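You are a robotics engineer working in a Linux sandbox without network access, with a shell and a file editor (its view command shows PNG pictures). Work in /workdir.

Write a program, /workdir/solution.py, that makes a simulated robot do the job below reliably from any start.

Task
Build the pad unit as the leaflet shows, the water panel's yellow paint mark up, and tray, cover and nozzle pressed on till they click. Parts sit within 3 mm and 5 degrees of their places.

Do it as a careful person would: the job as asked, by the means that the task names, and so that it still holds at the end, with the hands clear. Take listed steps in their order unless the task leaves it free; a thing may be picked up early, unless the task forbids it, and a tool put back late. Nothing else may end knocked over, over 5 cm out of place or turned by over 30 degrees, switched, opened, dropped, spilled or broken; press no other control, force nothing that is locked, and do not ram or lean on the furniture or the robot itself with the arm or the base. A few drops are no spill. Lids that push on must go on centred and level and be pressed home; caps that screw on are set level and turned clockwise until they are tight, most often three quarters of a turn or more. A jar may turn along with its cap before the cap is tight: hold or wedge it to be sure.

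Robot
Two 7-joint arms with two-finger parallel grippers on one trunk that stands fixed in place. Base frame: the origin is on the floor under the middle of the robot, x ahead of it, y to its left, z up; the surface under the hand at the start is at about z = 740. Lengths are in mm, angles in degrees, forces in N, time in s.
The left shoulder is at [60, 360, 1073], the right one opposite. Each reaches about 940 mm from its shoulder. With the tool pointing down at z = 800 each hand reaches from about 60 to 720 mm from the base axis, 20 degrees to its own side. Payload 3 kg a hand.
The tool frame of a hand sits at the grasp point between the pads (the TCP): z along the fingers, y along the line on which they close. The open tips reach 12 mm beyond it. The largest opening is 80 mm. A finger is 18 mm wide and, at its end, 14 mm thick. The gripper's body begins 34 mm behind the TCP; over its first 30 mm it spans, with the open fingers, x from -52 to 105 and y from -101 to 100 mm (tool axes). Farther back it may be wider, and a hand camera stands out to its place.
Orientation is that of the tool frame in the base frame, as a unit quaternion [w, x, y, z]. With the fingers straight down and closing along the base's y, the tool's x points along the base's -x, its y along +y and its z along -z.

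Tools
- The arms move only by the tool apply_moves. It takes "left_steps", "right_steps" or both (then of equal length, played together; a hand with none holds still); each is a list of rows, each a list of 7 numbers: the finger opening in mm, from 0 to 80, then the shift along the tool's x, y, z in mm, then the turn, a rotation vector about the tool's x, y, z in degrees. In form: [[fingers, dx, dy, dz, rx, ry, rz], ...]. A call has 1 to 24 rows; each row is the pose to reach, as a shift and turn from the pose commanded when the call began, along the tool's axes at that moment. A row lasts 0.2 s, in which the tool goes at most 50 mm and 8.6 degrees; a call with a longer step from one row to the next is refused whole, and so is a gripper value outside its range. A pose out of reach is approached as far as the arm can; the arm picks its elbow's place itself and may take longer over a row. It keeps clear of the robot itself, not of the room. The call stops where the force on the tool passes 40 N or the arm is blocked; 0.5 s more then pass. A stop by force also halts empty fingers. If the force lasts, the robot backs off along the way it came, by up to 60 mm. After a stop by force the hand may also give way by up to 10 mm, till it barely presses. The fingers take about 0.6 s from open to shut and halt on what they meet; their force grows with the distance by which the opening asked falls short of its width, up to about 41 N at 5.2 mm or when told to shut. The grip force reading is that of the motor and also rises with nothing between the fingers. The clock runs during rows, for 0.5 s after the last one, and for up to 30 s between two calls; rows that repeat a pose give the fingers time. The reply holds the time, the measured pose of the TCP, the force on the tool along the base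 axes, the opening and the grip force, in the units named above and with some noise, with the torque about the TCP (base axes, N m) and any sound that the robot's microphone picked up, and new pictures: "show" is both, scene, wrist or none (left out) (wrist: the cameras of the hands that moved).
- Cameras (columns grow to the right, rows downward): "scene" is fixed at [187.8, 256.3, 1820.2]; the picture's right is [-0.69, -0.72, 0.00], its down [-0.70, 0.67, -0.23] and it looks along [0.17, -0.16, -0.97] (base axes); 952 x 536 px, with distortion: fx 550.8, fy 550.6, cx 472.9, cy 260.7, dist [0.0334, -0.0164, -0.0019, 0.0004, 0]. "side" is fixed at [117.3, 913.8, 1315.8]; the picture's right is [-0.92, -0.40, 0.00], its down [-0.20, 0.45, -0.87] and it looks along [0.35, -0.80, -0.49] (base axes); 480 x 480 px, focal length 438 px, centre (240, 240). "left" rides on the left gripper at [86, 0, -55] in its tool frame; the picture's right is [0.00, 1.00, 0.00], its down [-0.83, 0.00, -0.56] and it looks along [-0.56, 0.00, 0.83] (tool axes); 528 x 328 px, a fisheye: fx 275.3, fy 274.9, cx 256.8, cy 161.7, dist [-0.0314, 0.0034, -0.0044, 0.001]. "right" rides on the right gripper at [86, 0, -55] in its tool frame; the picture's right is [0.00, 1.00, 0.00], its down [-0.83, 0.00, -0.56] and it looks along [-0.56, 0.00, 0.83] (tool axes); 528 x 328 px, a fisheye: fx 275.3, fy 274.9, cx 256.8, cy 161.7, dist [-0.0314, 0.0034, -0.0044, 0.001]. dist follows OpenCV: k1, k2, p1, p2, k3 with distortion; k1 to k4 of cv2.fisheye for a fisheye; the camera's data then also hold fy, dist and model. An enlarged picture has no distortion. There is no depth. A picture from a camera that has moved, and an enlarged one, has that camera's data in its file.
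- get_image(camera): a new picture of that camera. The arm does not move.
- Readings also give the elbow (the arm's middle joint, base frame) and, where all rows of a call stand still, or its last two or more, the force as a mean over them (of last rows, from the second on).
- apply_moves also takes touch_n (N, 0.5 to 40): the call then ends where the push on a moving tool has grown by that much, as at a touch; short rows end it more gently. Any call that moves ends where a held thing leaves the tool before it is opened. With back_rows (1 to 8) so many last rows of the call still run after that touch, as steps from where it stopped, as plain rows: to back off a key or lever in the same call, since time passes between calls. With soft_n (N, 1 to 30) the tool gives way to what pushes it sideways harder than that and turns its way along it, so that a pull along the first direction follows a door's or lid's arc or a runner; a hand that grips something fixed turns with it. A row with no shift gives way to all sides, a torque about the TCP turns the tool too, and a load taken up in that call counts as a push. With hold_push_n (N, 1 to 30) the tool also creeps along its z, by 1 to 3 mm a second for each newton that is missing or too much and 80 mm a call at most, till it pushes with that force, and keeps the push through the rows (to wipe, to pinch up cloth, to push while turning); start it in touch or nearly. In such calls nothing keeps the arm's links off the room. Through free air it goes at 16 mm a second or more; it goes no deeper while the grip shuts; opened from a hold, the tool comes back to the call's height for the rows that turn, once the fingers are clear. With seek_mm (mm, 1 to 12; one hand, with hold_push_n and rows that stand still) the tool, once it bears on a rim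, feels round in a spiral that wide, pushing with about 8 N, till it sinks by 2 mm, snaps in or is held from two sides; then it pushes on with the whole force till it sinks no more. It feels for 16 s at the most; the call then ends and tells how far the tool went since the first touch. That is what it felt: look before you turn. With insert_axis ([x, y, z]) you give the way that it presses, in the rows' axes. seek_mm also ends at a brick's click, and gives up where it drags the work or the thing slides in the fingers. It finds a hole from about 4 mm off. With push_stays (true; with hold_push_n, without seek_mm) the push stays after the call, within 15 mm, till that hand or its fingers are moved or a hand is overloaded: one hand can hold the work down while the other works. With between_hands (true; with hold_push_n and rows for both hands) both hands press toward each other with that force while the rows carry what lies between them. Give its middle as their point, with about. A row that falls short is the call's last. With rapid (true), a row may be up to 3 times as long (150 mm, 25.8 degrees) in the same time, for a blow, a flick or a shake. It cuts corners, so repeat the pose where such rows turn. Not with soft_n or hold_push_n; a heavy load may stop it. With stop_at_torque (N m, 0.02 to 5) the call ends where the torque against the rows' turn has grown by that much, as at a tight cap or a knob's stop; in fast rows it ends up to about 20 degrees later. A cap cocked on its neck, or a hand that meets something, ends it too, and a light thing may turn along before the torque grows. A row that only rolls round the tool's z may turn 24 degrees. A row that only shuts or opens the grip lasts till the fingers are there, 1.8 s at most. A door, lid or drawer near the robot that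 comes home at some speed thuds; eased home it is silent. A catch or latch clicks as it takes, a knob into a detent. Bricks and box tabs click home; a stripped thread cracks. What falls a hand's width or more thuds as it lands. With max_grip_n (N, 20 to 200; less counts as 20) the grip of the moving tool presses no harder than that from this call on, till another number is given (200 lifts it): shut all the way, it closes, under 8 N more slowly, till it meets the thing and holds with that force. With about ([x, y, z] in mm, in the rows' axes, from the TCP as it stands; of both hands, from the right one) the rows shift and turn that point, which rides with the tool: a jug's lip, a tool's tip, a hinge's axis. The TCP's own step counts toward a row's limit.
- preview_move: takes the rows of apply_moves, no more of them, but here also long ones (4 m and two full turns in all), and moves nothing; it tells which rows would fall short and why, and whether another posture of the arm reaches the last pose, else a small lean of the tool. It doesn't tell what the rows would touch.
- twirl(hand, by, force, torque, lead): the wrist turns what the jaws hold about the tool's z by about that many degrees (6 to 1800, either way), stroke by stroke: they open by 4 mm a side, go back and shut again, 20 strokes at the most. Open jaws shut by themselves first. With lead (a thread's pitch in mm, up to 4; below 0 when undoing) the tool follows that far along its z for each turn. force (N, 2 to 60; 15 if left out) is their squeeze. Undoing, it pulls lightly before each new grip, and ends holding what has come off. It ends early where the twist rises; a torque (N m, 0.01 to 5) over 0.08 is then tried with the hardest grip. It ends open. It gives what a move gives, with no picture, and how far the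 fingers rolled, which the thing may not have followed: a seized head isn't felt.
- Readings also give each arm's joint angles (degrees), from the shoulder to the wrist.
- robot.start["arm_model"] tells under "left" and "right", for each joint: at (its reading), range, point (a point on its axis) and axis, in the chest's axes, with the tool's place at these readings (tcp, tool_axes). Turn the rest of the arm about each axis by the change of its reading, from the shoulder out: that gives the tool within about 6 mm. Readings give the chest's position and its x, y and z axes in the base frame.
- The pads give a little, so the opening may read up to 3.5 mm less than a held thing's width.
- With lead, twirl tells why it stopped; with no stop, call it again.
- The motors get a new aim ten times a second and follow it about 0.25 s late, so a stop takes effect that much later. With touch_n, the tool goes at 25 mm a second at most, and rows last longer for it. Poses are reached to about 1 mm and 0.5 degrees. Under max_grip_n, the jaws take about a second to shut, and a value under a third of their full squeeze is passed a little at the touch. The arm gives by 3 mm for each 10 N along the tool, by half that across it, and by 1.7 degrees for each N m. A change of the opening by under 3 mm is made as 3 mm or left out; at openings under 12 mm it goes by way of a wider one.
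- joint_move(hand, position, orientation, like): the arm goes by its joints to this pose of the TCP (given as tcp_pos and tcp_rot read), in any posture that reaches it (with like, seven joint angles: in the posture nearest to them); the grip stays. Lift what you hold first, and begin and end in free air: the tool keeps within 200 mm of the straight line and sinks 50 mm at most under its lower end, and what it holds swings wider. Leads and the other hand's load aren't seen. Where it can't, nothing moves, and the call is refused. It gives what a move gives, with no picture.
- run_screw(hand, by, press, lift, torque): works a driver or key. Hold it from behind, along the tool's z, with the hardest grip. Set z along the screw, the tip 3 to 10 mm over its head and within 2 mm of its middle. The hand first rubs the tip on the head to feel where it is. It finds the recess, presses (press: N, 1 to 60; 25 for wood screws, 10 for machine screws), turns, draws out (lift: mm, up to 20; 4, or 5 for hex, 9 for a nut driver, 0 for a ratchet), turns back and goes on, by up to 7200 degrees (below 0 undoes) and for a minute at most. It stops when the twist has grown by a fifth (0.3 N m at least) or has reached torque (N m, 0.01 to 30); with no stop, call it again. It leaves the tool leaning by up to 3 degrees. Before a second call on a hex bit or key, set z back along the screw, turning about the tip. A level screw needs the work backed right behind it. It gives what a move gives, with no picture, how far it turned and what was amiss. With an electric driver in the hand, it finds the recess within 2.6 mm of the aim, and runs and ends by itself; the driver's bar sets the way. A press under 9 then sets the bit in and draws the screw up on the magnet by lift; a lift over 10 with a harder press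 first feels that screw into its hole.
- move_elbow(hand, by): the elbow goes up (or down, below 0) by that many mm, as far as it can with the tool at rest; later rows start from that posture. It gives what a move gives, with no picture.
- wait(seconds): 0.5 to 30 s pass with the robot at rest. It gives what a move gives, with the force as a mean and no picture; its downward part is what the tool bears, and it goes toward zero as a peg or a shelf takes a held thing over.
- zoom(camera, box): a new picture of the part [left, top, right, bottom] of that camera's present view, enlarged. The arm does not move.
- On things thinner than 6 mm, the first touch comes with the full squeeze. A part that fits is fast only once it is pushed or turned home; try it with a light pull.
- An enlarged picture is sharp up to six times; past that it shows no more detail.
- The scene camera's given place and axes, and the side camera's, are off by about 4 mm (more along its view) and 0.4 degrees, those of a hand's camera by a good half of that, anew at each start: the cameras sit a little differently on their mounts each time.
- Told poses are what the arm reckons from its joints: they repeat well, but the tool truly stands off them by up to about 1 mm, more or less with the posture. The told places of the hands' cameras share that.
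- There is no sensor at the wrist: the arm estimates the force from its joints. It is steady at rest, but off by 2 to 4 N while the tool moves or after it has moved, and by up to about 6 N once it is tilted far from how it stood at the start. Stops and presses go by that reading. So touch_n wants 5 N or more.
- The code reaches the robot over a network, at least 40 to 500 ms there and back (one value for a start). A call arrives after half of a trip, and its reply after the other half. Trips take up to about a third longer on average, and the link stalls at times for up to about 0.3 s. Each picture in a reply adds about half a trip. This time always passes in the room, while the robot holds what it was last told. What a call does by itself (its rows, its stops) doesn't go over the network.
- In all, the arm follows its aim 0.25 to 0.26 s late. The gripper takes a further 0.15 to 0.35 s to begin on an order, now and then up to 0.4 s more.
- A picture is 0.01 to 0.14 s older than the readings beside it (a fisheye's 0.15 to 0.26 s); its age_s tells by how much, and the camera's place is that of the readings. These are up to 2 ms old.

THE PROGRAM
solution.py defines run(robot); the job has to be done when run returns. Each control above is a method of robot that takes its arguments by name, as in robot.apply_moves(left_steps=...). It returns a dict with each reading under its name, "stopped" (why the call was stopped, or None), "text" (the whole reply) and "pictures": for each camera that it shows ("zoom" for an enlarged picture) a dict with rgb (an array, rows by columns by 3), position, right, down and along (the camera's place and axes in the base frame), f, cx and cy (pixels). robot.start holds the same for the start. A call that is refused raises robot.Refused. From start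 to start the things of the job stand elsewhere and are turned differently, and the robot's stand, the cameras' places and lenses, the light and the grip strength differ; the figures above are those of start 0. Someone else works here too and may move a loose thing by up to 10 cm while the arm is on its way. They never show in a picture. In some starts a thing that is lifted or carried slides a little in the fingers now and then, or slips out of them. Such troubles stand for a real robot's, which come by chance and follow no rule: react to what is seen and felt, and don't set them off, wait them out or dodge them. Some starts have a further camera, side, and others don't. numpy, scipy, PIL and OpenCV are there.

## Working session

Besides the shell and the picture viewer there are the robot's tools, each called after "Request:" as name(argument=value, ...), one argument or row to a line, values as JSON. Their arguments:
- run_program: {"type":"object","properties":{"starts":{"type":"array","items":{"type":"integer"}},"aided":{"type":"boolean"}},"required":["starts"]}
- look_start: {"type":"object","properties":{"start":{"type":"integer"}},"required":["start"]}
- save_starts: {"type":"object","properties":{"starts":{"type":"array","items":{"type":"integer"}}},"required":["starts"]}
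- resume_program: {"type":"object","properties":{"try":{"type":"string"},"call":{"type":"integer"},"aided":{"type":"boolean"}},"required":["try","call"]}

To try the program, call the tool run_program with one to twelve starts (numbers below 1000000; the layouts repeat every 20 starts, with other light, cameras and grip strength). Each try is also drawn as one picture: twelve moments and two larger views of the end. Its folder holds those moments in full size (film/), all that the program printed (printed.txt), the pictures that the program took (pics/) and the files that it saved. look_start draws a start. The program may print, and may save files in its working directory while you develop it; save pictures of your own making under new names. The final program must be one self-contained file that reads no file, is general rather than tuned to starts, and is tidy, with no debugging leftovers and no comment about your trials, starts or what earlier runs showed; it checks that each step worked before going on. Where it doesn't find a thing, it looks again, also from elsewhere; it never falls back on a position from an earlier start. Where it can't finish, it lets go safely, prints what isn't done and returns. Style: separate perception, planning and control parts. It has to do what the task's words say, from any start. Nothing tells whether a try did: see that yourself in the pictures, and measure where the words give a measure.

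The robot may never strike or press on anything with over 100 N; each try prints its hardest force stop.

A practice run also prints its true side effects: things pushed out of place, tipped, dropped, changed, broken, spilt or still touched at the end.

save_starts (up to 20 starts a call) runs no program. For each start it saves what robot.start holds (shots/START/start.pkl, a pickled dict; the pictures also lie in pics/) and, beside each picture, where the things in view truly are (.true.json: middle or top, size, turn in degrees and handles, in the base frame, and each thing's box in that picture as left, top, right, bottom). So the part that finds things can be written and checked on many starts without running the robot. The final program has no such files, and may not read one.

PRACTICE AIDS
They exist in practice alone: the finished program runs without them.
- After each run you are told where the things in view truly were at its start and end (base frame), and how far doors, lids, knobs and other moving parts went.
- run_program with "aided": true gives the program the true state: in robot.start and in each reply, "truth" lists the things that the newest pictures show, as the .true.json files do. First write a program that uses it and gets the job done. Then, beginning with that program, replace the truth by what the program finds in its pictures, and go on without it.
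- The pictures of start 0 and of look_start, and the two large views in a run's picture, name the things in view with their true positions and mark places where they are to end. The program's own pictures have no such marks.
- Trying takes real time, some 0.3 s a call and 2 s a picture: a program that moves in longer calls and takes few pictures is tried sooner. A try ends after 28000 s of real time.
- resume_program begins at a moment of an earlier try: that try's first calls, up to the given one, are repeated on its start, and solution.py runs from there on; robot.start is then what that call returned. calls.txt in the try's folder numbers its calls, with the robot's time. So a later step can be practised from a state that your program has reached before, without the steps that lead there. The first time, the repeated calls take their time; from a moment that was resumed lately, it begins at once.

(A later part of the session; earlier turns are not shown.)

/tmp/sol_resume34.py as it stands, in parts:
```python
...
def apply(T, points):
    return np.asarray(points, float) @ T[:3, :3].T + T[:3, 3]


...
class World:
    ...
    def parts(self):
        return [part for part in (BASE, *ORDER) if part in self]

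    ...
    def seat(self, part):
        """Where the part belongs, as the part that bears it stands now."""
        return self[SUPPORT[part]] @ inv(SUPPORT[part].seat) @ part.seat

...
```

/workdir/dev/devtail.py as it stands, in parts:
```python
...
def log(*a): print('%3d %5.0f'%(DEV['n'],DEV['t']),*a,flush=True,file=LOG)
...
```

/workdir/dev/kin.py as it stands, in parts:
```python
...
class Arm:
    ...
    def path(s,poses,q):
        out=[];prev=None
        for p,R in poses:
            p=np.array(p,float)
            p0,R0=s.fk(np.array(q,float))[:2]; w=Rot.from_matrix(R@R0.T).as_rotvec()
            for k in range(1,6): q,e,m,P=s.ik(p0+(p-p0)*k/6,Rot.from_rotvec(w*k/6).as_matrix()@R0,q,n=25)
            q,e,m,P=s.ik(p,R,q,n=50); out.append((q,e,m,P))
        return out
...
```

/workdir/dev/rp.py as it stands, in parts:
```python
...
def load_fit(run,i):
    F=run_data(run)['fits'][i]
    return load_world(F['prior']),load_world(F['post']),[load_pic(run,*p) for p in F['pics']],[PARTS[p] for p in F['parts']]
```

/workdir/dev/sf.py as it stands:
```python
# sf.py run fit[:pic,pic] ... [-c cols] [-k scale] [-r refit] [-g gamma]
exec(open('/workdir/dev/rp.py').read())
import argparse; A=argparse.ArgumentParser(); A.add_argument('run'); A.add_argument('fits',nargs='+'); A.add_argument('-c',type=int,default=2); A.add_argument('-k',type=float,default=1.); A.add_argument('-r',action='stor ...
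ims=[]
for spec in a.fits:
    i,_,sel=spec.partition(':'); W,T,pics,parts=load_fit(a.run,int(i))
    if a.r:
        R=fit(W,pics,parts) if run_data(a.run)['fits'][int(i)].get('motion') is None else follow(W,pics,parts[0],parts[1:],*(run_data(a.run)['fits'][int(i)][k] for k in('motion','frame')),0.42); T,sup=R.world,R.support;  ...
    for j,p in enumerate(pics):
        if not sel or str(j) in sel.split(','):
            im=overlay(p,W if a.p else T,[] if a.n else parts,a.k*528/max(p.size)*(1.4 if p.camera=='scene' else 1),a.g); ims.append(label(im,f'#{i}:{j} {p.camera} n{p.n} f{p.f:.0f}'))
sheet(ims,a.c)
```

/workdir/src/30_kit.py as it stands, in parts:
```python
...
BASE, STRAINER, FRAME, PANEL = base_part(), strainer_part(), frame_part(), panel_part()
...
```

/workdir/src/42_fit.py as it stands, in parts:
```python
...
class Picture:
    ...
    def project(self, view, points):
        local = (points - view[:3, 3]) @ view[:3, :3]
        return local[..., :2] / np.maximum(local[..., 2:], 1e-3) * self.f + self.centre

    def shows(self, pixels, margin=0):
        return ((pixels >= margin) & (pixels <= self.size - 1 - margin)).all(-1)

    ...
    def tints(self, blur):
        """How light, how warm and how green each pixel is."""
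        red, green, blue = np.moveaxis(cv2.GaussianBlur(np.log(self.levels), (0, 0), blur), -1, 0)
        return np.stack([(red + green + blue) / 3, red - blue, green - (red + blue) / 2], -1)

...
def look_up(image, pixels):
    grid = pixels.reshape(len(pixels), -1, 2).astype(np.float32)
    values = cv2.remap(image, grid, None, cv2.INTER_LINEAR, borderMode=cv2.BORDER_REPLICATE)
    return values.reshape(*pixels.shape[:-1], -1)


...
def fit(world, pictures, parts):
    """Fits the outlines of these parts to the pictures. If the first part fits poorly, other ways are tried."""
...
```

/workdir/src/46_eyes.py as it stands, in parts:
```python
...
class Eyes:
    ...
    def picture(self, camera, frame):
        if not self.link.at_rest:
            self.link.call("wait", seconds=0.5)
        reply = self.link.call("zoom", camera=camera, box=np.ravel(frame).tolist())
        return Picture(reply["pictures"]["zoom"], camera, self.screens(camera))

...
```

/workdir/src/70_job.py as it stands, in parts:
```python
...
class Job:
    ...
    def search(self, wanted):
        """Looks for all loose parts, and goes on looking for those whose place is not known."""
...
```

Request:
run_program(
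  starts=[66,70,71,72,73,74,75,76,77,78],
  aided=true,
)

```text
start 66: the program ran to its end; ended at 622 s after 456 calls; force stops 0; side effects: none; picture: runs/031_start66/film.png
truly, at the start (base frame, mm): drain strainer middle [298.0, -209.0, 764.0], turned -23.0 degrees; short pad frame middle [429.0, 357.0, 780.0], turned -90.0 degrees; small water panel middle [430.0, -280.0, 878.0], turned -40.0 degrees; black water tray middle [330.0, 35.0, 777.0], turned -90.0 degrees; splash cover middle [455.0, 357.0, 765.0], turned 0.0 degrees; feed nozzle middle [393.0, -139.0, 762.0], turned 38.0 degrees; pad leaflet middle [725.0, 214.0, 873.0], turned -93.0 degrees; blue work t-shirt middle [658.0, -458.0, 788.0], its own corners (two of the hem, then the upper outer ends) [[649.0, -365.0, 749.0], [677.0, -469.0, 746.0], [528.0, -378.0, 756.0], [717.0, -389.0, 745.0]], the middle of its top edge [625.0, -567.0, 749.0], 12% lying open; white laundry tote middle [635.0, -466.0, 777.0], turned -180.0 degrees; drain base middle [490.0, 35.0, 804.0], turned -90.0 degrees; pad kit board middle [430.0, 80.0, 761.0], turned -90.0 degrees
truly, at the end (base frame, mm): drain strainer middle [491.0, 35.0, 770.0], turned -16.0 degrees; short pad frame middle [490.0, 34.0, 933.0], turned -90.0 degrees; small water panel middle [490.0, 33.0, 938.0], turned 90.0 degrees; black water tray middle [490.0, 34.0, 1065.0], turned -90.0 degrees; splash cover middle [490.0, 34.0, 1096.0], turned -90.0 degrees; feed nozzle middle [490.0, 34.0, 1117.0], turned 90.0 degrees
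The pad unit is built.

start 70: the program ran to its end; ended at 741 s after 460 calls; force stops 0; side effects: none; picture: runs/031_start70/film.png
truly, at the start (base frame, mm): drain strainer middle [514.0, -214.0, 764.0], turned 37.0 degrees; short pad frame middle [579.0, 307.0, 780.0], turned -90.0 degrees; small water panel middle [580.0, -330.0, 878.0], turned -32.0 degrees; black water tray middle [480.0, -15.0, 777.0], turned -90.0 degrees; splash cover middle [605.0, 307.0, 765.0], turned 0.0 degrees; feed nozzle middle [600.0, -259.0, 762.0], turned -70.0 degrees; drain base middle [640.0, -15.0, 804.0], turned -90.0 degrees; pad kit board middle [580.0, 30.0, 761.0], turned -90.0 degrees; pad leaflet middle [944.0, 179.0, 873.0], turned -74.0 degrees
truly, at the end (base frame, mm): drain strainer middle [640.0, -15.0, 770.0], turned 83.0 degrees; short pad frame middle [641.0, -14.0, 933.0], turned -90.0 degrees; small water panel middle [639.0, -13.0, 938.0], turned -90.0 degrees; black water tray middle [641.0, -14.0, 1065.0], turned -90.0 degrees; splash cover middle [641.0, -14.0, 1096.0], turned -90.0 degrees; feed nozzle middle [641.0, -14.0, 1117.0], turned 90.0 degrees
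Trouble: the fingers met something on the way to a part.
The pad unit is built.

start 71: the program ran to its end; ended at 925 s after 607 calls; force stops 0; side effects: none; picture: runs/031_start71/film.png
truly, at the start (base frame, mm): drain strainer middle [349.0, -269.0, 764.0], turned 159.0 degrees; short pad frame middle [429.0, 307.0, 780.0], turned -90.0 degrees; small water panel middle [430.0, -330.0, 878.0], turned -41.0 degrees; black water tray middle [330.0, -15.0, 777.0], turned -90.0 degrees; splash cover middle [455.0, 307.0, 765.0], turned 0.0 degrees; feed nozzle middle [374.0, -218.0, 762.0], turned 16.0 degrees; pad leaflet middle [781.0, 225.0, 873.0], turned -93.0 degrees; drain base middle [490.0, -15.0, 804.0], turned -90.0 degrees; blue work t-shirt middle [658.0, -508.0, 788.0], its own corners (two of the hem, then the upper outer ends) [[649.0, -415.0, 749.0], [677.0, -519.0, 746.0], [528.0, -428.0, 756.0], [717.0, -439.0, 745.0]], the middle of its top edge [625.0, -617.0, 749.0], 12% lying open; pad kit board middle [430.0, 30.0, 761.0], turned -90.0 degrees; white laundry tote middle [635.0, -516.0, 777.0], turned -180.0 degrees
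truly, at the end (base frame, mm): drain strainer middle [491.0, -15.0, 770.0], turned -141.0 degrees; short pad frame middle [490.0, -14.0, 933.0], turned -90.0 degrees; small water panel middle [489.0, -14.0, 938.0], turned 90.0 degrees; black water tray middle [490.0, -14.0, 1065.0], turned -90.0 degrees; splash cover middle [490.0, -14.0, 1096.0], turned -90.0 degrees; feed nozzle middle [490.0, -14.0, 1117.0], turned 89.0 degrees
Trouble: the panel did not sit well.
The pad unit is built.

start 72: the program ran to its end; ended at 540 s after 409 calls; force stops 0; side effects: none; picture: runs/031_start72/film.png
truly, at the start (base frame, mm): drain strainer middle [308.0, -264.0, 764.0], turned 61.0 degrees; short pad frame middle [429.0, 257.0, 780.0], turned -90.0 degrees; small water panel middle [430.0, -380.0, 878.0], turned -33.0 degrees; black water tray middle [330.0, -65.0, 777.0], turned -90.0 degrees; splash cover middle [455.0, 257.0, 765.0], turned 0.0 degrees; feed nozzle middle [462.0, -297.0, 762.0], turned 7.0 degrees; drain base middle [490.0, -65.0, 804.0], turned -90.0 degrees; pad kit board middle [430.0, -20.0, 761.0], turned -90.0 degrees; blue work t-shirt middle [658.0, -558.0, 788.0], its own corners (two of the hem, then the upper outer ends) [[649.0, -465.0, 749.0], [677.0, -568.0, 746.0], [528.0, -477.0, 756.0], [717.0, -489.0, 745.0]], the middle of its top edge [626.0, -667.0, 749.0], 12% lying open; white laundry tote middle [635.0, -566.0, 777.0], turned -180.0 degrees
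truly, at the end (base frame, mm): drain strainer middle [491.0, -65.0, 770.0], turned 101.0 degrees; short pad frame middle [491.0, -64.0, 933.0], turned -90.0 degrees; small water panel middle [490.0, -65.0, 938.0], turned -90.0 degrees; black water tray middle [491.0, -64.0, 1065.0], turned -90.0 degrees; splash cover middle [491.0, -64.0, 1096.0], turned -90.0 degrees; feed nozzle middle [491.0, -64.0, 1117.0], turned 89.0 degrees
The pad unit is built.

start 73: the program ran to its end; ended at 655 s after 497 calls; force stops 0; side effects: none; picture: runs/031_start73/film.png
truly, at the start (base frame, mm): drain strainer middle [321.0, -253.0, 764.0], turned 105.0 degrees; short pad frame middle [429.0, 307.0, 780.0], turned -90.0 degrees; small water panel middle [430.0, -330.0, 878.0], turned -36.0 degrees; black water tray middle [326.0, -59.0, 777.0], turned -71.0 degrees; splash cover middle [455.0, 307.0, 765.0], turned 0.0 degrees; feed nozzle middle [460.0, -272.0, 762.0], turned 175.0 degrees; pad leaflet middle [788.0, 200.0, 873.0], turned -79.0 degrees; drain base middle [490.0, -15.0, 804.0], turned -90.0 degrees; blue work t-shirt middle [658.0, -508.0, 788.0], its own corners (two of the hem, then the upper outer ends) [[649.0, -415.0, 749.0], [677.0, -519.0, 746.0], [528.0, -428.0, 756.0], [717.0, -439.0, 745.0]], the middle of its top edge [625.0, -617.0, 749.0], 12% lying open; pad kit board middle [430.0, 30.0, 761.0], turned -90.0 degrees; white laundry tote middle [635.0, -516.0, 777.0], turned -180.0 degrees
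truly, at the end (base frame, mm): drain strainer middle [490.0, -15.0, 770.0], turned 141.0 degrees; short pad frame middle [490.0, -13.0, 933.0], turned -90.0 degrees; small water panel middle [491.0, -12.0, 938.0], turned 90.0 degrees; black water tray middle [490.0, -13.0, 1065.0], turned -90.0 degrees; splash cover middle [490.0, -13.0, 1096.0], turned -90.0 degrees; feed nozzle middle [490.0, -13.0, 1117.0], turned 91.0 degrees
Trouble: the fingers closed to 10 mm on the nozzle.
The pad unit is built.

start 74: the program ran to its end; ended at 588 s after 482 calls; force stops 0; side effects: none; picture: runs/031_start74/film.png
truly, at the start (base frame, mm): drain strainer middle [501.0, -175.0, 764.0], turned 177.0 degrees; short pad frame middle [529.0, 307.0, 780.0], turned -90.0 degrees; small water panel middle [530.0, -330.0, 878.0], turned -33.0 degrees; black water tray middle [414.0, -68.0, 777.0], turned -85.0 degrees; splash cover middle [555.0, 307.0, 765.0], turned 0.0 degrees; feed nozzle middle [574.0, -202.0, 762.0], turned -98.0 degrees; drain base middle [590.0, -15.0, 804.0], turned -90.0 degrees; pad kit board middle [530.0, 30.0, 761.0], turned -90.0 degrees
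truly, at the end (base frame, mm): drain strainer middle [591.0, -15.0, 770.0], turned -178.0 degrees; short pad frame middle [590.0, -13.0, 933.0], turned -90.0 degrees; small water panel middle [589.0, -14.0, 938.0], turned -89.0 degrees; black water tray middle [590.0, -13.0, 1065.0], turned -89.0 degrees; splash cover middle [590.0, -13.0, 1096.0], turned -89.0 degrees; feed nozzle middle [590.0, -14.0, 1117.0], turned 83.0 degrees
Trouble: there is no room to grasp the nozzle.
The pad unit is built.

start 75: the program ran to its end; ended at 825 s after 477 calls; force stops 0; side effects: none; picture: runs/031_start75/film.png
truly, at the start (base frame, mm): drain strainer middle [408.0, -252.0, 764.0], turned -25.0 degrees; short pad frame middle [529.0, 257.0, 780.0], turned -90.0 degrees; small water panel middle [530.0, -380.0, 878.0], turned -32.0 degrees; black water tray middle [430.0, -65.0, 777.0], turned -90.0 degrees; splash cover middle [555.0, 257.0, 765.0], turned 0.0 degrees; feed nozzle middle [580.0, -328.0, 762.0], turned -147.0 degrees; pad leaflet middle [900.0, 158.0, 873.0], turned -84.0 degrees; drain base middle [590.0, -65.0, 804.0], turned -90.0 degrees
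truly, at the end (base frame, mm): drain strainer middle [591.0, -64.0, 770.0], turned 22.0 degrees; short pad frame middle [591.0, -65.0, 933.0], turned -90.0 degrees; small water panel middle [592.0, -66.0, 938.0], turned -90.0 degrees; black water tray middle [591.0, -65.0, 1065.0], turned -90.0 degrees; splash cover middle [591.0, -65.0, 1096.0], turned -90.0 degrees; feed nozzle middle [591.0, -65.0, 1117.0], turned 90.0 degrees
Trouble: the tray is no longer where it was.
The pad unit is built.

start 76: the program ran to its end; ended at 673 s after 522 calls; force stops 0; side effects: none; picture: runs/031_start76/film.png
truly, at the start (base frame, mm): drain strainer middle [364.0, -120.0, 764.0], turned 161.0 degrees; short pad frame middle [429.0, 407.0, 780.0], turned -90.0 degrees; small water panel middle [430.0, -230.0, 878.0], turned -32.0 degrees; black water tray middle [330.0, 85.0, 777.0], turned -90.0 degrees; splash cover middle [455.0, 407.0, 765.0], turned 0.0 degrees; feed nozzle middle [457.0, -180.0, 762.0], turned 69.0 degrees; blue work t-shirt middle [658.0, -408.0, 788.0], its own corners (two of the hem, then the upper outer ends) [[649.0, -315.0, 749.0], [677.0, -418.0, 746.0], [528.0, -327.0, 756.0], [717.0, -339.0, 745.0]], the middle of its top edge [626.0, -517.0, 749.0], 12% lying open; drain base middle [490.0, 85.0, 804.0], turned -90.0 degrees; pad kit board middle [430.0, 130.0, 761.0], turned -90.0 degrees; white laundry tote middle [635.0, -416.0, 777.0], turned -180.0 degrees; pad leaflet middle [766.0, 297.0, 873.0], turned -99.0 degrees; red plug middle [524.0, 588.0, 747.0], turned -90.0 degrees
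truly, at the end (base frame, mm): drain strainer middle [490.0, 86.0, 770.0], turned 172.0 degrees; short pad frame middle [490.0, 87.0, 933.0], turned -90.0 degrees; small water panel middle [489.0, 88.0, 938.0], turned -90.0 degrees; black water tray middle [490.0, 87.0, 1065.0], turned -90.0 degrees; splash cover middle [490.0, 87.0, 1096.0], turned -90.0 degrees; feed nozzle middle [490.0, 86.0, 1117.0], turned -150.0 degrees
Trouble: the panel did not sit well.
Trouble: the nozzle slipped out of the fingers.
The pad unit is built.

start 77: the program ran to its end; ended at 957 s after 616 calls; force stops 0; side effects: none; picture: runs/031_start77/film.png
truly, at the start (base frame, mm): drain strainer middle [496.0, -321.0, 764.0], turned -108.0 degrees; short pad frame middle [579.0, 207.0, 780.0], turned -90.0 degrees; small water panel middle [580.0, -430.0, 878.0], turned -32.0 degrees; black water tray middle [475.0, -92.0, 777.0], turned -122.0 degrees; splash cover middle [605.0, 207.0, 765.0], turned 0.0 degrees; feed nozzle middle [617.0, -379.0, 762.0], turned -120.0 degrees; drain base middle [640.0, -115.0, 804.0], turned -90.0 degrees; pad kit board middle [580.0, -70.0, 761.0], turned -90.0 degrees; pad leaflet middle [901.0, 147.0, 873.0], turned -89.0 degrees; blue work t-shirt middle [808.0, -608.0, 788.0], its own corners (two of the hem, then the upper outer ends) [[799.0, -515.0, 749.0], [827.0, -619.0, 746.0], [678.0, -528.0, 756.0], [867.0, -539.0, 745.0]], the middle of its top edge [775.0, -717.0, 749.0], 12% lying open
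truly, at the end (base frame, mm): drain strainer middle [640.0, -116.0, 770.0], turned -49.0 degrees; short pad frame middle [639.0, -116.0, 933.0], turned -90.0 degrees; small water panel middle [639.0, -116.0, 938.0], turned -90.0 degrees; black water tray middle [639.0, -116.0, 1065.0], turned -90.0 degrees; splash cover middle [639.0, -116.0, 1096.0], turned -90.0 degrees; feed nozzle middle [640.0, -116.0, 1117.0], turned 147.0 degrees
Trouble: the panel did not sit well.
Trouble: the nozzle is no longer where it was.
Trouble: the nozzle slipped out of the fingers.
The pad unit is built.

start 78: the program ran to its end; ended at 651 s after 423 calls; force stops 0; side effects: none; picture: runs/031_start78/film.png
truly, at the start (base frame, mm): drain strainer middle [484.0, -157.0, 764.0], turned -58.0 degrees; short pad frame middle [529.0, 357.0, 780.0], turned -90.0 degrees; small water panel middle [530.0, -280.0, 878.0], turned -31.0 degrees; black water tray middle [430.0, 35.0, 777.0], turned -90.0 degrees; splash cover middle [555.0, 357.0, 765.0], turned 0.0 degrees; feed nozzle middle [494.0, 8.0, 762.0], turned -71.0 degrees; drain base middle [590.0, 35.0, 804.0], turned -90.0 degrees; pad kit board middle [530.0, 80.0, 761.0], turned -90.0 degrees; pad leaflet middle [887.0, 173.0, 873.0], turned -73.0 degrees
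truly, at the end (base frame, mm): drain strainer middle [589.0, 35.0, 770.0], turned 4.0 degrees; short pad frame middle [591.0, 34.0, 933.0], turned -90.0 degrees; small water panel middle [591.0, 31.0, 938.0], turned -90.0 degrees; black water tray middle [591.0, 34.0, 1065.0], turned -90.0 degrees; splash cover middle [591.0, 34.0, 1096.0], turned -90.0 degrees; feed nozzle middle [591.0, 34.0, 1117.0], turned 90.0 degrees
The pad unit is built.
```

```bash
cd /workdir; cat > pg.sh <<'E'
#!/bin/bash
for f in runs/$1_*/log.txt; do echo "$(dirname $f | cut -c6-) $(grep -m1 miss $f | cut -c11-) $(grep 'END base' $f | grep -o '\(frame\|panel\) \[[^]]*\]' | tr '\n' ' ')"; grep -B1 "\(FINAL.*\|BEFORE\) panel" $f | grep -v '^--' | sed 's/follow [^ ]* //; s/ y-*[0-9.]* t.//g; s/; base.*//' | cut -c11-150 | paste - - | sed 's/  */ /g'; done
E
chmod +x pg.sh; ./pg.sh 031
```

```text
031_start66 miss [-1.08  1.69] frame [  0.  -1. 129.] panel [  0.  -2. 134.] 
#59 lllrrss panel 0.76 d0.3/0.1 T-B[-0.6 -0.2 0.9]; frame 0.77 d0.4/0.0 T-B[-0.6 -0.6 -0.1]	 > BEFORE panel off [ 0. 1.4 -1.2 0.1 -0.2 -0.3] doubt [0.87 1.09 0.81]
#60 rrr panel 0.79 d1.0/0.5 T-B[-0.5 -0.6 -0.3]; frame 0.75 d0.3/0.1 T-B[-0.3 -0.7 -0.2]	 > FINAL False panel off [-0.3 1. -0. -0. 0. 0.4] doubt [1.13 1.07 0.27]
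031_start70 miss [-2.48  0.55] frame [  1.   1. 129.] panel [ -1.   2. 134.] 
#57 llrrrs panel 0.64 d0.2/0.1 T-B[-0. 0.4 1.6]; frame 0.78 d0.5/0.0 T-B[-0.5 -0. 0.1]	 > BEFORE panel off [-2.5 1.6 -1.7 0.2 -0.1 0.2] doubt [1.07 1.27 0.87]
#58 lll panel 0.73 d2.8/0.6 T-B[-0.1 0.8 -0. ]; frame 0.76 d0.2/0.0 T-B[-0.2 0.1 0.1]	 > FINAL False panel off [-2.1 1.3 -0.1 0. -0. 0.6] doubt [1.29 1.1 0.45]
031_start71 miss [ 2.27 -1.34] frame [  0.   1. 129.] panel [ -1.   1. 134.] 
#72 lllrrs panel 0.73 d0.4/0.0 T-B[-0.9 0.4 1. ]; frame 0.79 d0.6/0.0 T-B[-0.1 0.3 -0.1]	 > BEFORE panel off [ 2.2 -0.9 -1.3 0.3 -0. 0. ] doubt [0.95 1.23 0.9 ]
#73 rrr panel 0.76 d2.8/0.5 T-B[-0.4 0.7 -0.4]; frame 0.75 d0.4/0.1 T-B[ 0.1 0.7 -0.2]	 > FINAL False panel off [ 2.5 -1. -0. -0. 0. 0.4] doubt [1.2 1.06 0.27]
#79 lllrrs panel 0.73 d0.4/0.0 T-B[-1.2 0.1 0.6]; frame 0.78 d0.5/0.1 T-B[-0.1 0.4 -0.3]	 > BEFORE panel off [-0.1 0.6 -1.1 -0. 0. -0.4] doubt [0.96 1.18 0.86]
#80 rrr panel 0.65 d0.4/0.2 T-B[-0.7 -0.5 -0.5]; frame 0.68 d0.5/0.1 T-B[-0.4 0.8 -0.3]	 > FINAL False panel off [ 0.7 -0.3 0. 0. 0. -0. ] doubt [1.8 1.17 0.27]
031_start72 miss [-0.67  0.37] frame [  1.   1. 129.] panel [  0.   0. 134.] 
#57 llrrs panel 0.78 d0.3/0.0 T-B[-0.1 1.2 2. ]; frame 0.72 d0.9/0.0 T-B[0.6 0.9 0. ]	 > BEFORE panel off [-0.2 -0.3 -2.2 0. -0.1 0.1] doubt [0.78 1.55 1.31]
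#58 lll panel 0.73 d1.4/0.0 T-B[ 0.9 0.4 -0.2]; frame 0.75 d0.5/0.0 T-B[ 0.6 0.1 -0.1]	 > FINAL False panel off [-1.3 -0.2 -0. 0. 0. -0. ] doubt [1.21 1.05 0.28]
031_start73 miss [-0.04 -0.35] frame [  0.   1. 129.] panel [  1.   2. 134.] 
#59 lllrrs panel 0.74 d0.2/0.0 T-B[0.1 0.3 0.8]; frame 0.76 d0.3/0.1 T-B[-0.8 -0.8 -0.1]	 > BEFORE panel off [-0. 0.1 -1.1 0.1 -0.2 0. ] doubt [0.8 1.08 0.8 ]
#60 rrr panel 0.77 d0.8/0.2 T-B[ 0.3 -0.6 -0.3]; frame 0.76 d0.7/0.0 T-B[-0.2 -0.8 -0.1]	 > FINAL False panel off [-0.5 -0.8 -0. 0. -0. 0.2] doubt [1.14 1.08 0.27]
031_start74 miss [-0.66 -0.03] frame [  0.   2. 129.] panel [ -1.   1. 134.] 
#81 llrrs panel 0.56 d0.7/0.1 T-B[ 1.2 -0.2 1.7]; frame 0.71 d0.3/0.1 T-B[ 1.1 1.2 -0.2]	 > BEFORE panel off [-0.1 0.4 -2. 0.3 -0.1 0.1] doubt [0.76 1.54 1.31]
#82 lll panel 0.73 d0.7/0.0 T-B[ 0.7 0.7 -0.4]; frame 0.77 d0.6/0.0 T-B[ 0.6 0.6 -0.3]	 > FINAL False panel off [-0.1 -1.1 -0.1 -0. -0. 0.1] doubt [1.58 1.19 0.28]
031_start75 miss [0.06 0.4 ] frame [  1.   0. 129.] panel [  2.  -1. 134.] 
#57 llrrrs panel 0.69 d0.6/0.2 T-B[ 0.3 -0.6 1.5]; frame 0.76 d0.4/0.1 T-B[0. 0. 0.]	 > BEFORE panel off [ 0.7 0.7 -1.7 0.1 -0.1 -0. ] doubt [0.79 1.03 0.79]
#58 lll panel 0.71 d2.4/0.8 T-B[ 3.4 -0.1 -0.2]; frame 0.78 d0.3/0.1 T-B[ 0.4 -0.1 -0.1]	 > FINAL False panel off [-2. 0.1 -0. -0. 0. -0.8] doubt [1.27 1.05 0.27]
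031_start76 miss [-1.89  1.45] frame [  0.   1. 129.] panel [ -1.   2. 134.] 
#61 llrrs panel 0.80 d0.3/0.1 T-B[0. 0.5 2.2]; frame 0.70 d0.6/0.1 T-B[-0.1 1.2 0.1]	 > BEFORE panel off [-1.1 2.7 -2.3 -0.1 -0. 0.1] doubt [0.75 0.77 1. ]
#62 lll panel 0.69 d5.9/0.2 T-B[-6.6 1.2 -0.2]; frame 0.71 d0.7/0.1 T-B[ 0.4 0.5 -0.1]	 > FINAL False panel off [ 6. 1.3 -0.1 -0. 0. 0.2] doubt [1.17 1.12 0.28]
#67 lllrrs panel 0.64 d0.2/0.2 T-B[-1.1 1.1 0.2]; frame 0.81 d0.7/0.2 T-B[-0.5 -0.1 -0.1]	 > BEFORE panel off [-0.4 -0.3 -0.6 0.1 0.5 0.1] doubt [0.9 1.23 0.86]
#68 rrr panel 0.75 d1.9/0.2 T-B[-0.1 -0.4 -0.4]; frame 0.78 d0.4/0.1 T-B[-0.1 -0.1 -0.2]	 > FINAL False panel off [-1. 1.4 -0. -0. 0. -0.1] doubt [1.21 1.06 0.26]
031_start77 miss [ 1.49 -1.1 ] frame [ -1.  -1. 129.] panel [ -1.  -1. 134.] 
#67 llrrrs panel 0.74 d0.3/0.1 T-B[1.1 0.9 0.9]; frame 0.81 d0.2/0.0 T-B[-0.2 0.7 -0.1]	 > BEFORE panel off [ 1.7 -1.2 -1.1 -0.1 0. -0. ] doubt [0.8 1.04 0.78]
#68 lll panel 0.67 d2.9/0.2 T-B[-0.1 0.1 -0.3]; frame 0.74 d0.1/0.0 T-B[-0.1 0.6 -0.1]	 > FINAL False panel off [ 3. -0.5 -0. 0. 0. -0.2] doubt [1.21 1.05 0.26]
#73 llrrs panel 0.79 d0.8/0.2 T-B[-0.1 -0.7 1.1]; frame 0.69 d0.3/0.1 T-B[-0.1 -0. -0.2]	 > BEFORE panel off [ 0. -0.3 -1.4 -0. 0.1 0.1] doubt [0.71 1.61 1.34]
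#74 rrr panel 0.76 d1.8/0.2 T-B[ 0.1 0.7 -0.4]; frame 0.76 d0.3/0.1 T-B[ 0. 0.3 -0.2]	 > FINAL False panel off [-0.1 -1.4 -0. -0. -0. 0.1] doubt [1.15 1.08 0.28]
031_start78 miss [ 1.77 -2.48] frame [  1.  -1. 129.] panel [  1.  -4. 134.] 
#57 llrss panel 0.64 d0.6/0.1 T-B[-0.1 -0.3 1. ]; frame 0.74 d0.6/0.1 T-B[ 0.2 0.8 -0.1]	 > BEFORE panel off [ 1.3 -1. -1.3 0.3 -0. 0.1] doubt [0.74 1.48 1.31]
#58 lll panel 0.65 d0.2/0.1 T-B[ 0.9 -1.2 -0.4]; frame 0.76 d0.3/0.0 T-B[ 0.5 0.1 -0.3]	 > FINAL False panel off [ 0.5 -0.6 -0.1 -0. 0. -0.1] doubt [1.16 1.16 0.28]
```

```bash
cd /workdir && export OMP_NUM_THREADS=1; for a in "75 58" "76 62" "78 58"; do set -- $a; python dev/sf.py 031_start$1 $2 -c 3 -k 0.8 >/dev/null; cp v/m.png /tmp/m$1.png; done; python -c "
from PIL import Image
I=[Image.open(f'/tmp/m{s}.png') for s in (75,76,78)]
M=Image.new('RGB',(max(i.width for i in I),sum(i.height for i in I))); y=0
for i in I: M.paste(i,(0,y)); y+=i.height
M.save('v/m.png'); print(M.size)"
```

```text
(1266, 1266)
```

View /workdir/v/m.png

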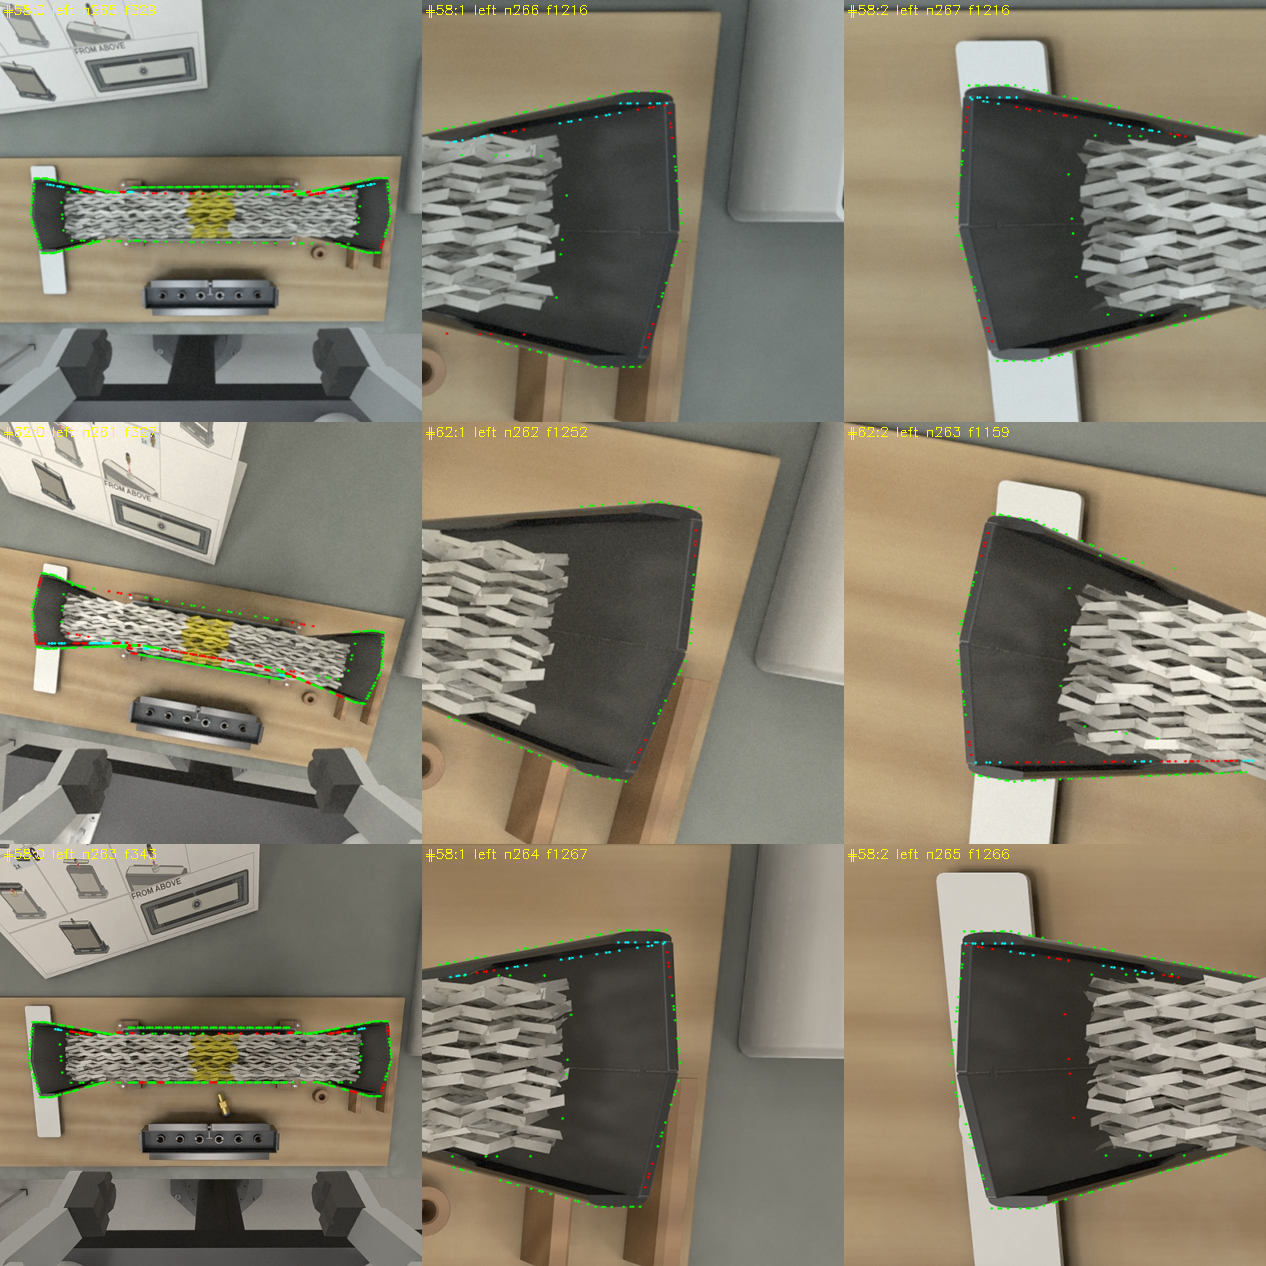

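```bash
cd /workdir && export OMP_NUM_THREADS=1; cat > dev/gaugestat.py <<'E'
exec(open('/workdir/dev/rp.py').read())
import re
def end_of(W,picture,seat,end,keep=None):
    x,y=np.meshgrid(np.arange(-25.5,25.6,0.25),np.arange(106,138,0.25))
    points=apply(seat,np.dstack([x,end*y,np.full(x.shape,123.)]))
    pixels=picture.project(W[picture.camera],points)
    if not picture.shows(pixels).all(): return None
    grey=look_up(picture.tints(0.7),pixels)[...,0]
    dark,light=np.median(grey[y>134]),np.percentile(grey[y<120],85)
    mask=(grey>dark+TH*(light-dark)).astype(np.uint8)
    mask=cv2.morphologyEx(np.pad(mask,30),cv2.MORPH_CLOSE,np.ones((K,K),np.uint8))[30:-30,30:-30]
    if keep is not None: keep.append(np.hstack([np.clip((grey-dark)/(light-dark),0,1)*255,mask*255]))
    rows=(y>110)&(y<122); cols=(np.abs(x)<15)&(y>114)
    return np.array([x[rows&(mask>0)].mean(), 114+mask[cols].mean()*24, mask[rows].mean()*51, light-dark])
TH=float(os.environ.get('TH',0.55)); K=int(os.environ.get('K',17)); keep=[]; E=[]
for run in map(os.path.basename,sys.argv[1:]):
    L=open(f'runs/{run}/log.txt').read().split('\n')
    for n,l in enumerate(L):
        if 'BEFORE' not in l: continue
        l=next(k for k in L[n:] if ' follow 0' in k)
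        m=re.search(r'#(\d+) follow \S+ (\w+) panel [\d.]+ d\S+ T-B\[([^\]]+)\] y(\S+) t\S+; frame ([\d.]+) d\S+ T-B\[([^\]]+)\]',l)
        i=int(m[1]); W,T,pics,parts=load_fit(run,i)
        tp=apply(T[PANEL],[0,0,0])+np.array(m[3].split(),float); tf=apply(T[FRAME],[0,0,134.8])+np.array(m[6].split(),float)
        X=fit(W,pics,parts[1:]).world; seat=X.seat(PANEL)
        r=[next(filter(lambda v:v is not None,(end_of(X,p,seat,end,keep) for p in pics[::-1]))) for end in(-1,1)]
        off=np.array([(r[0][0]+r[1][0])/2,(r[1][1]-r[0][1])/2]); true=(tp-tf)[:2]; E.append(off-true)
        print(run,i,m[4],'true',true,'meas',off,'err',off-true,r)
print('rms',np.sqrt((np.array(E)**2).mean(0)),'mean',np.mean(E,0))
keep+=[keep[0]*0]*(-len(keep)%4); cv2.imwrite('v/m.png',np.vstack([np.hstack(keep[i:i+4]) for i in range(0,len(keep),4)]))
E
python dev/gaugestat.py runs/031_*
```

```text
031_start66 60 91.0 true [ 0.09 -0.94] meas [ 0.47 -1.45] err [ 0.38 -0.51] [array([  1.82, 124.9 ,  38.59,   1.09]), array([ -0.87, 121.99,  36.8 ,   1.24])]
031_start70 58 -90.0 true [-2.02  1.97] meas [-3.19  1.39] err [-1.16 -0.59] [array([ -3.11, 122.15,  37.96,   1.2 ]), array([ -3.26, 124.92,  38.68,   1.26])]
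031_start71 73 91.0 true [-3.05  0.99] meas [-2.2   0.67] err [ 0.85 -0.31] [array([ -1.66, 122.89,  37.78,   1.14]), array([ -2.74, 124.24,  38.08,   1.24])]
031_start71 80 90.0 true [-1.   -1.05] meas [-0.2  -0.65] err [0.8 0.4] [array([ -0.79, 124.25,  38.6 ,   1.12]), array([  0.4 , 122.95,  37.69,   1.25])]
031_start72 58 -90.0 true [-0.95  0.08] meas [-1.34 -0.  ] err [-0.38 -0.08] [array([ -1.05, 123.56,  37.91,   1.15]), array([ -1.62, 123.55,  37.67,   1.26])]
031_start73 60 91.0 true [1.02 1.02] meas [0.7  0.47] err [-0.32 -0.56] [array([  1.42, 122.95,  37.41,   1.11]), array([ -0.03, 123.88,  37.93,   1.22])]
031_start74 82 -90.0 true [ 0.04 -0.96] meas [-0.15 -0.18] err [-0.19  0.78] [array([  0.05, 123.8 ,  37.98,   1.16]), array([ -0.35, 123.45,  36.66,   1.28])]
031_start75 58 -90.0 true [0.95 0.06] meas [0.71 0.  ] err [-0.24 -0.05] [array([  1.86, 123.68,  38.26,   1.17]), array([ -0.43, 123.69,  37.13,   1.27])]
031_start76 62 -90.0 true [-1.    2.01] meas [-1.72  2.52] err [-0.72  0.51] [array([ -2.61, 121.22,  36.  ,   1.2 ]), array([ -0.82, 126.26,  37.87,   1.27])]
031_start76 68 -90.0 true [-1.01  1.09] meas [-1.55  1.75] err [-0.55  0.65] [array([ -1.25, 121.69,  36.27,   1.09]), array([ -1.86, 125.18,  39.05,   1.18])]
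031_start77 68 -90.0 true [ 2.98 -1.04] meas [ 2.79 -0.6 ] err [-0.19  0.43] [array([  3.25, 124.1 ,  39.1 ,   1.14]), array([  2.32, 122.9 ,  36.45,   1.28])]
031_start77 74 -90.0 true [ 0.01 -1.04] meas [-0.12 -0.53] err [-0.14  0.51] [array([  0.08, 123.99,  37.9 ,   1.12]), array([ -0.33, 122.93,  36.14,   1.32])]
031_start78 58 -90.0 true [ 0.94 -1.94] meas [ 0.49 -2.38] err [-0.45 -0.45] [array([  0.42, 125.72,  38.44,   1.09]), array([  0.56, 120.95,  33.1 ,   1.31])]
rms [0.57 0.49] mean [-0.18  0.06][ WARN:0@4.247] global loadsave.cpp:1063 imwrite_ Unsupported depth image for selected encoder is fallbacked to CV_8U.
```

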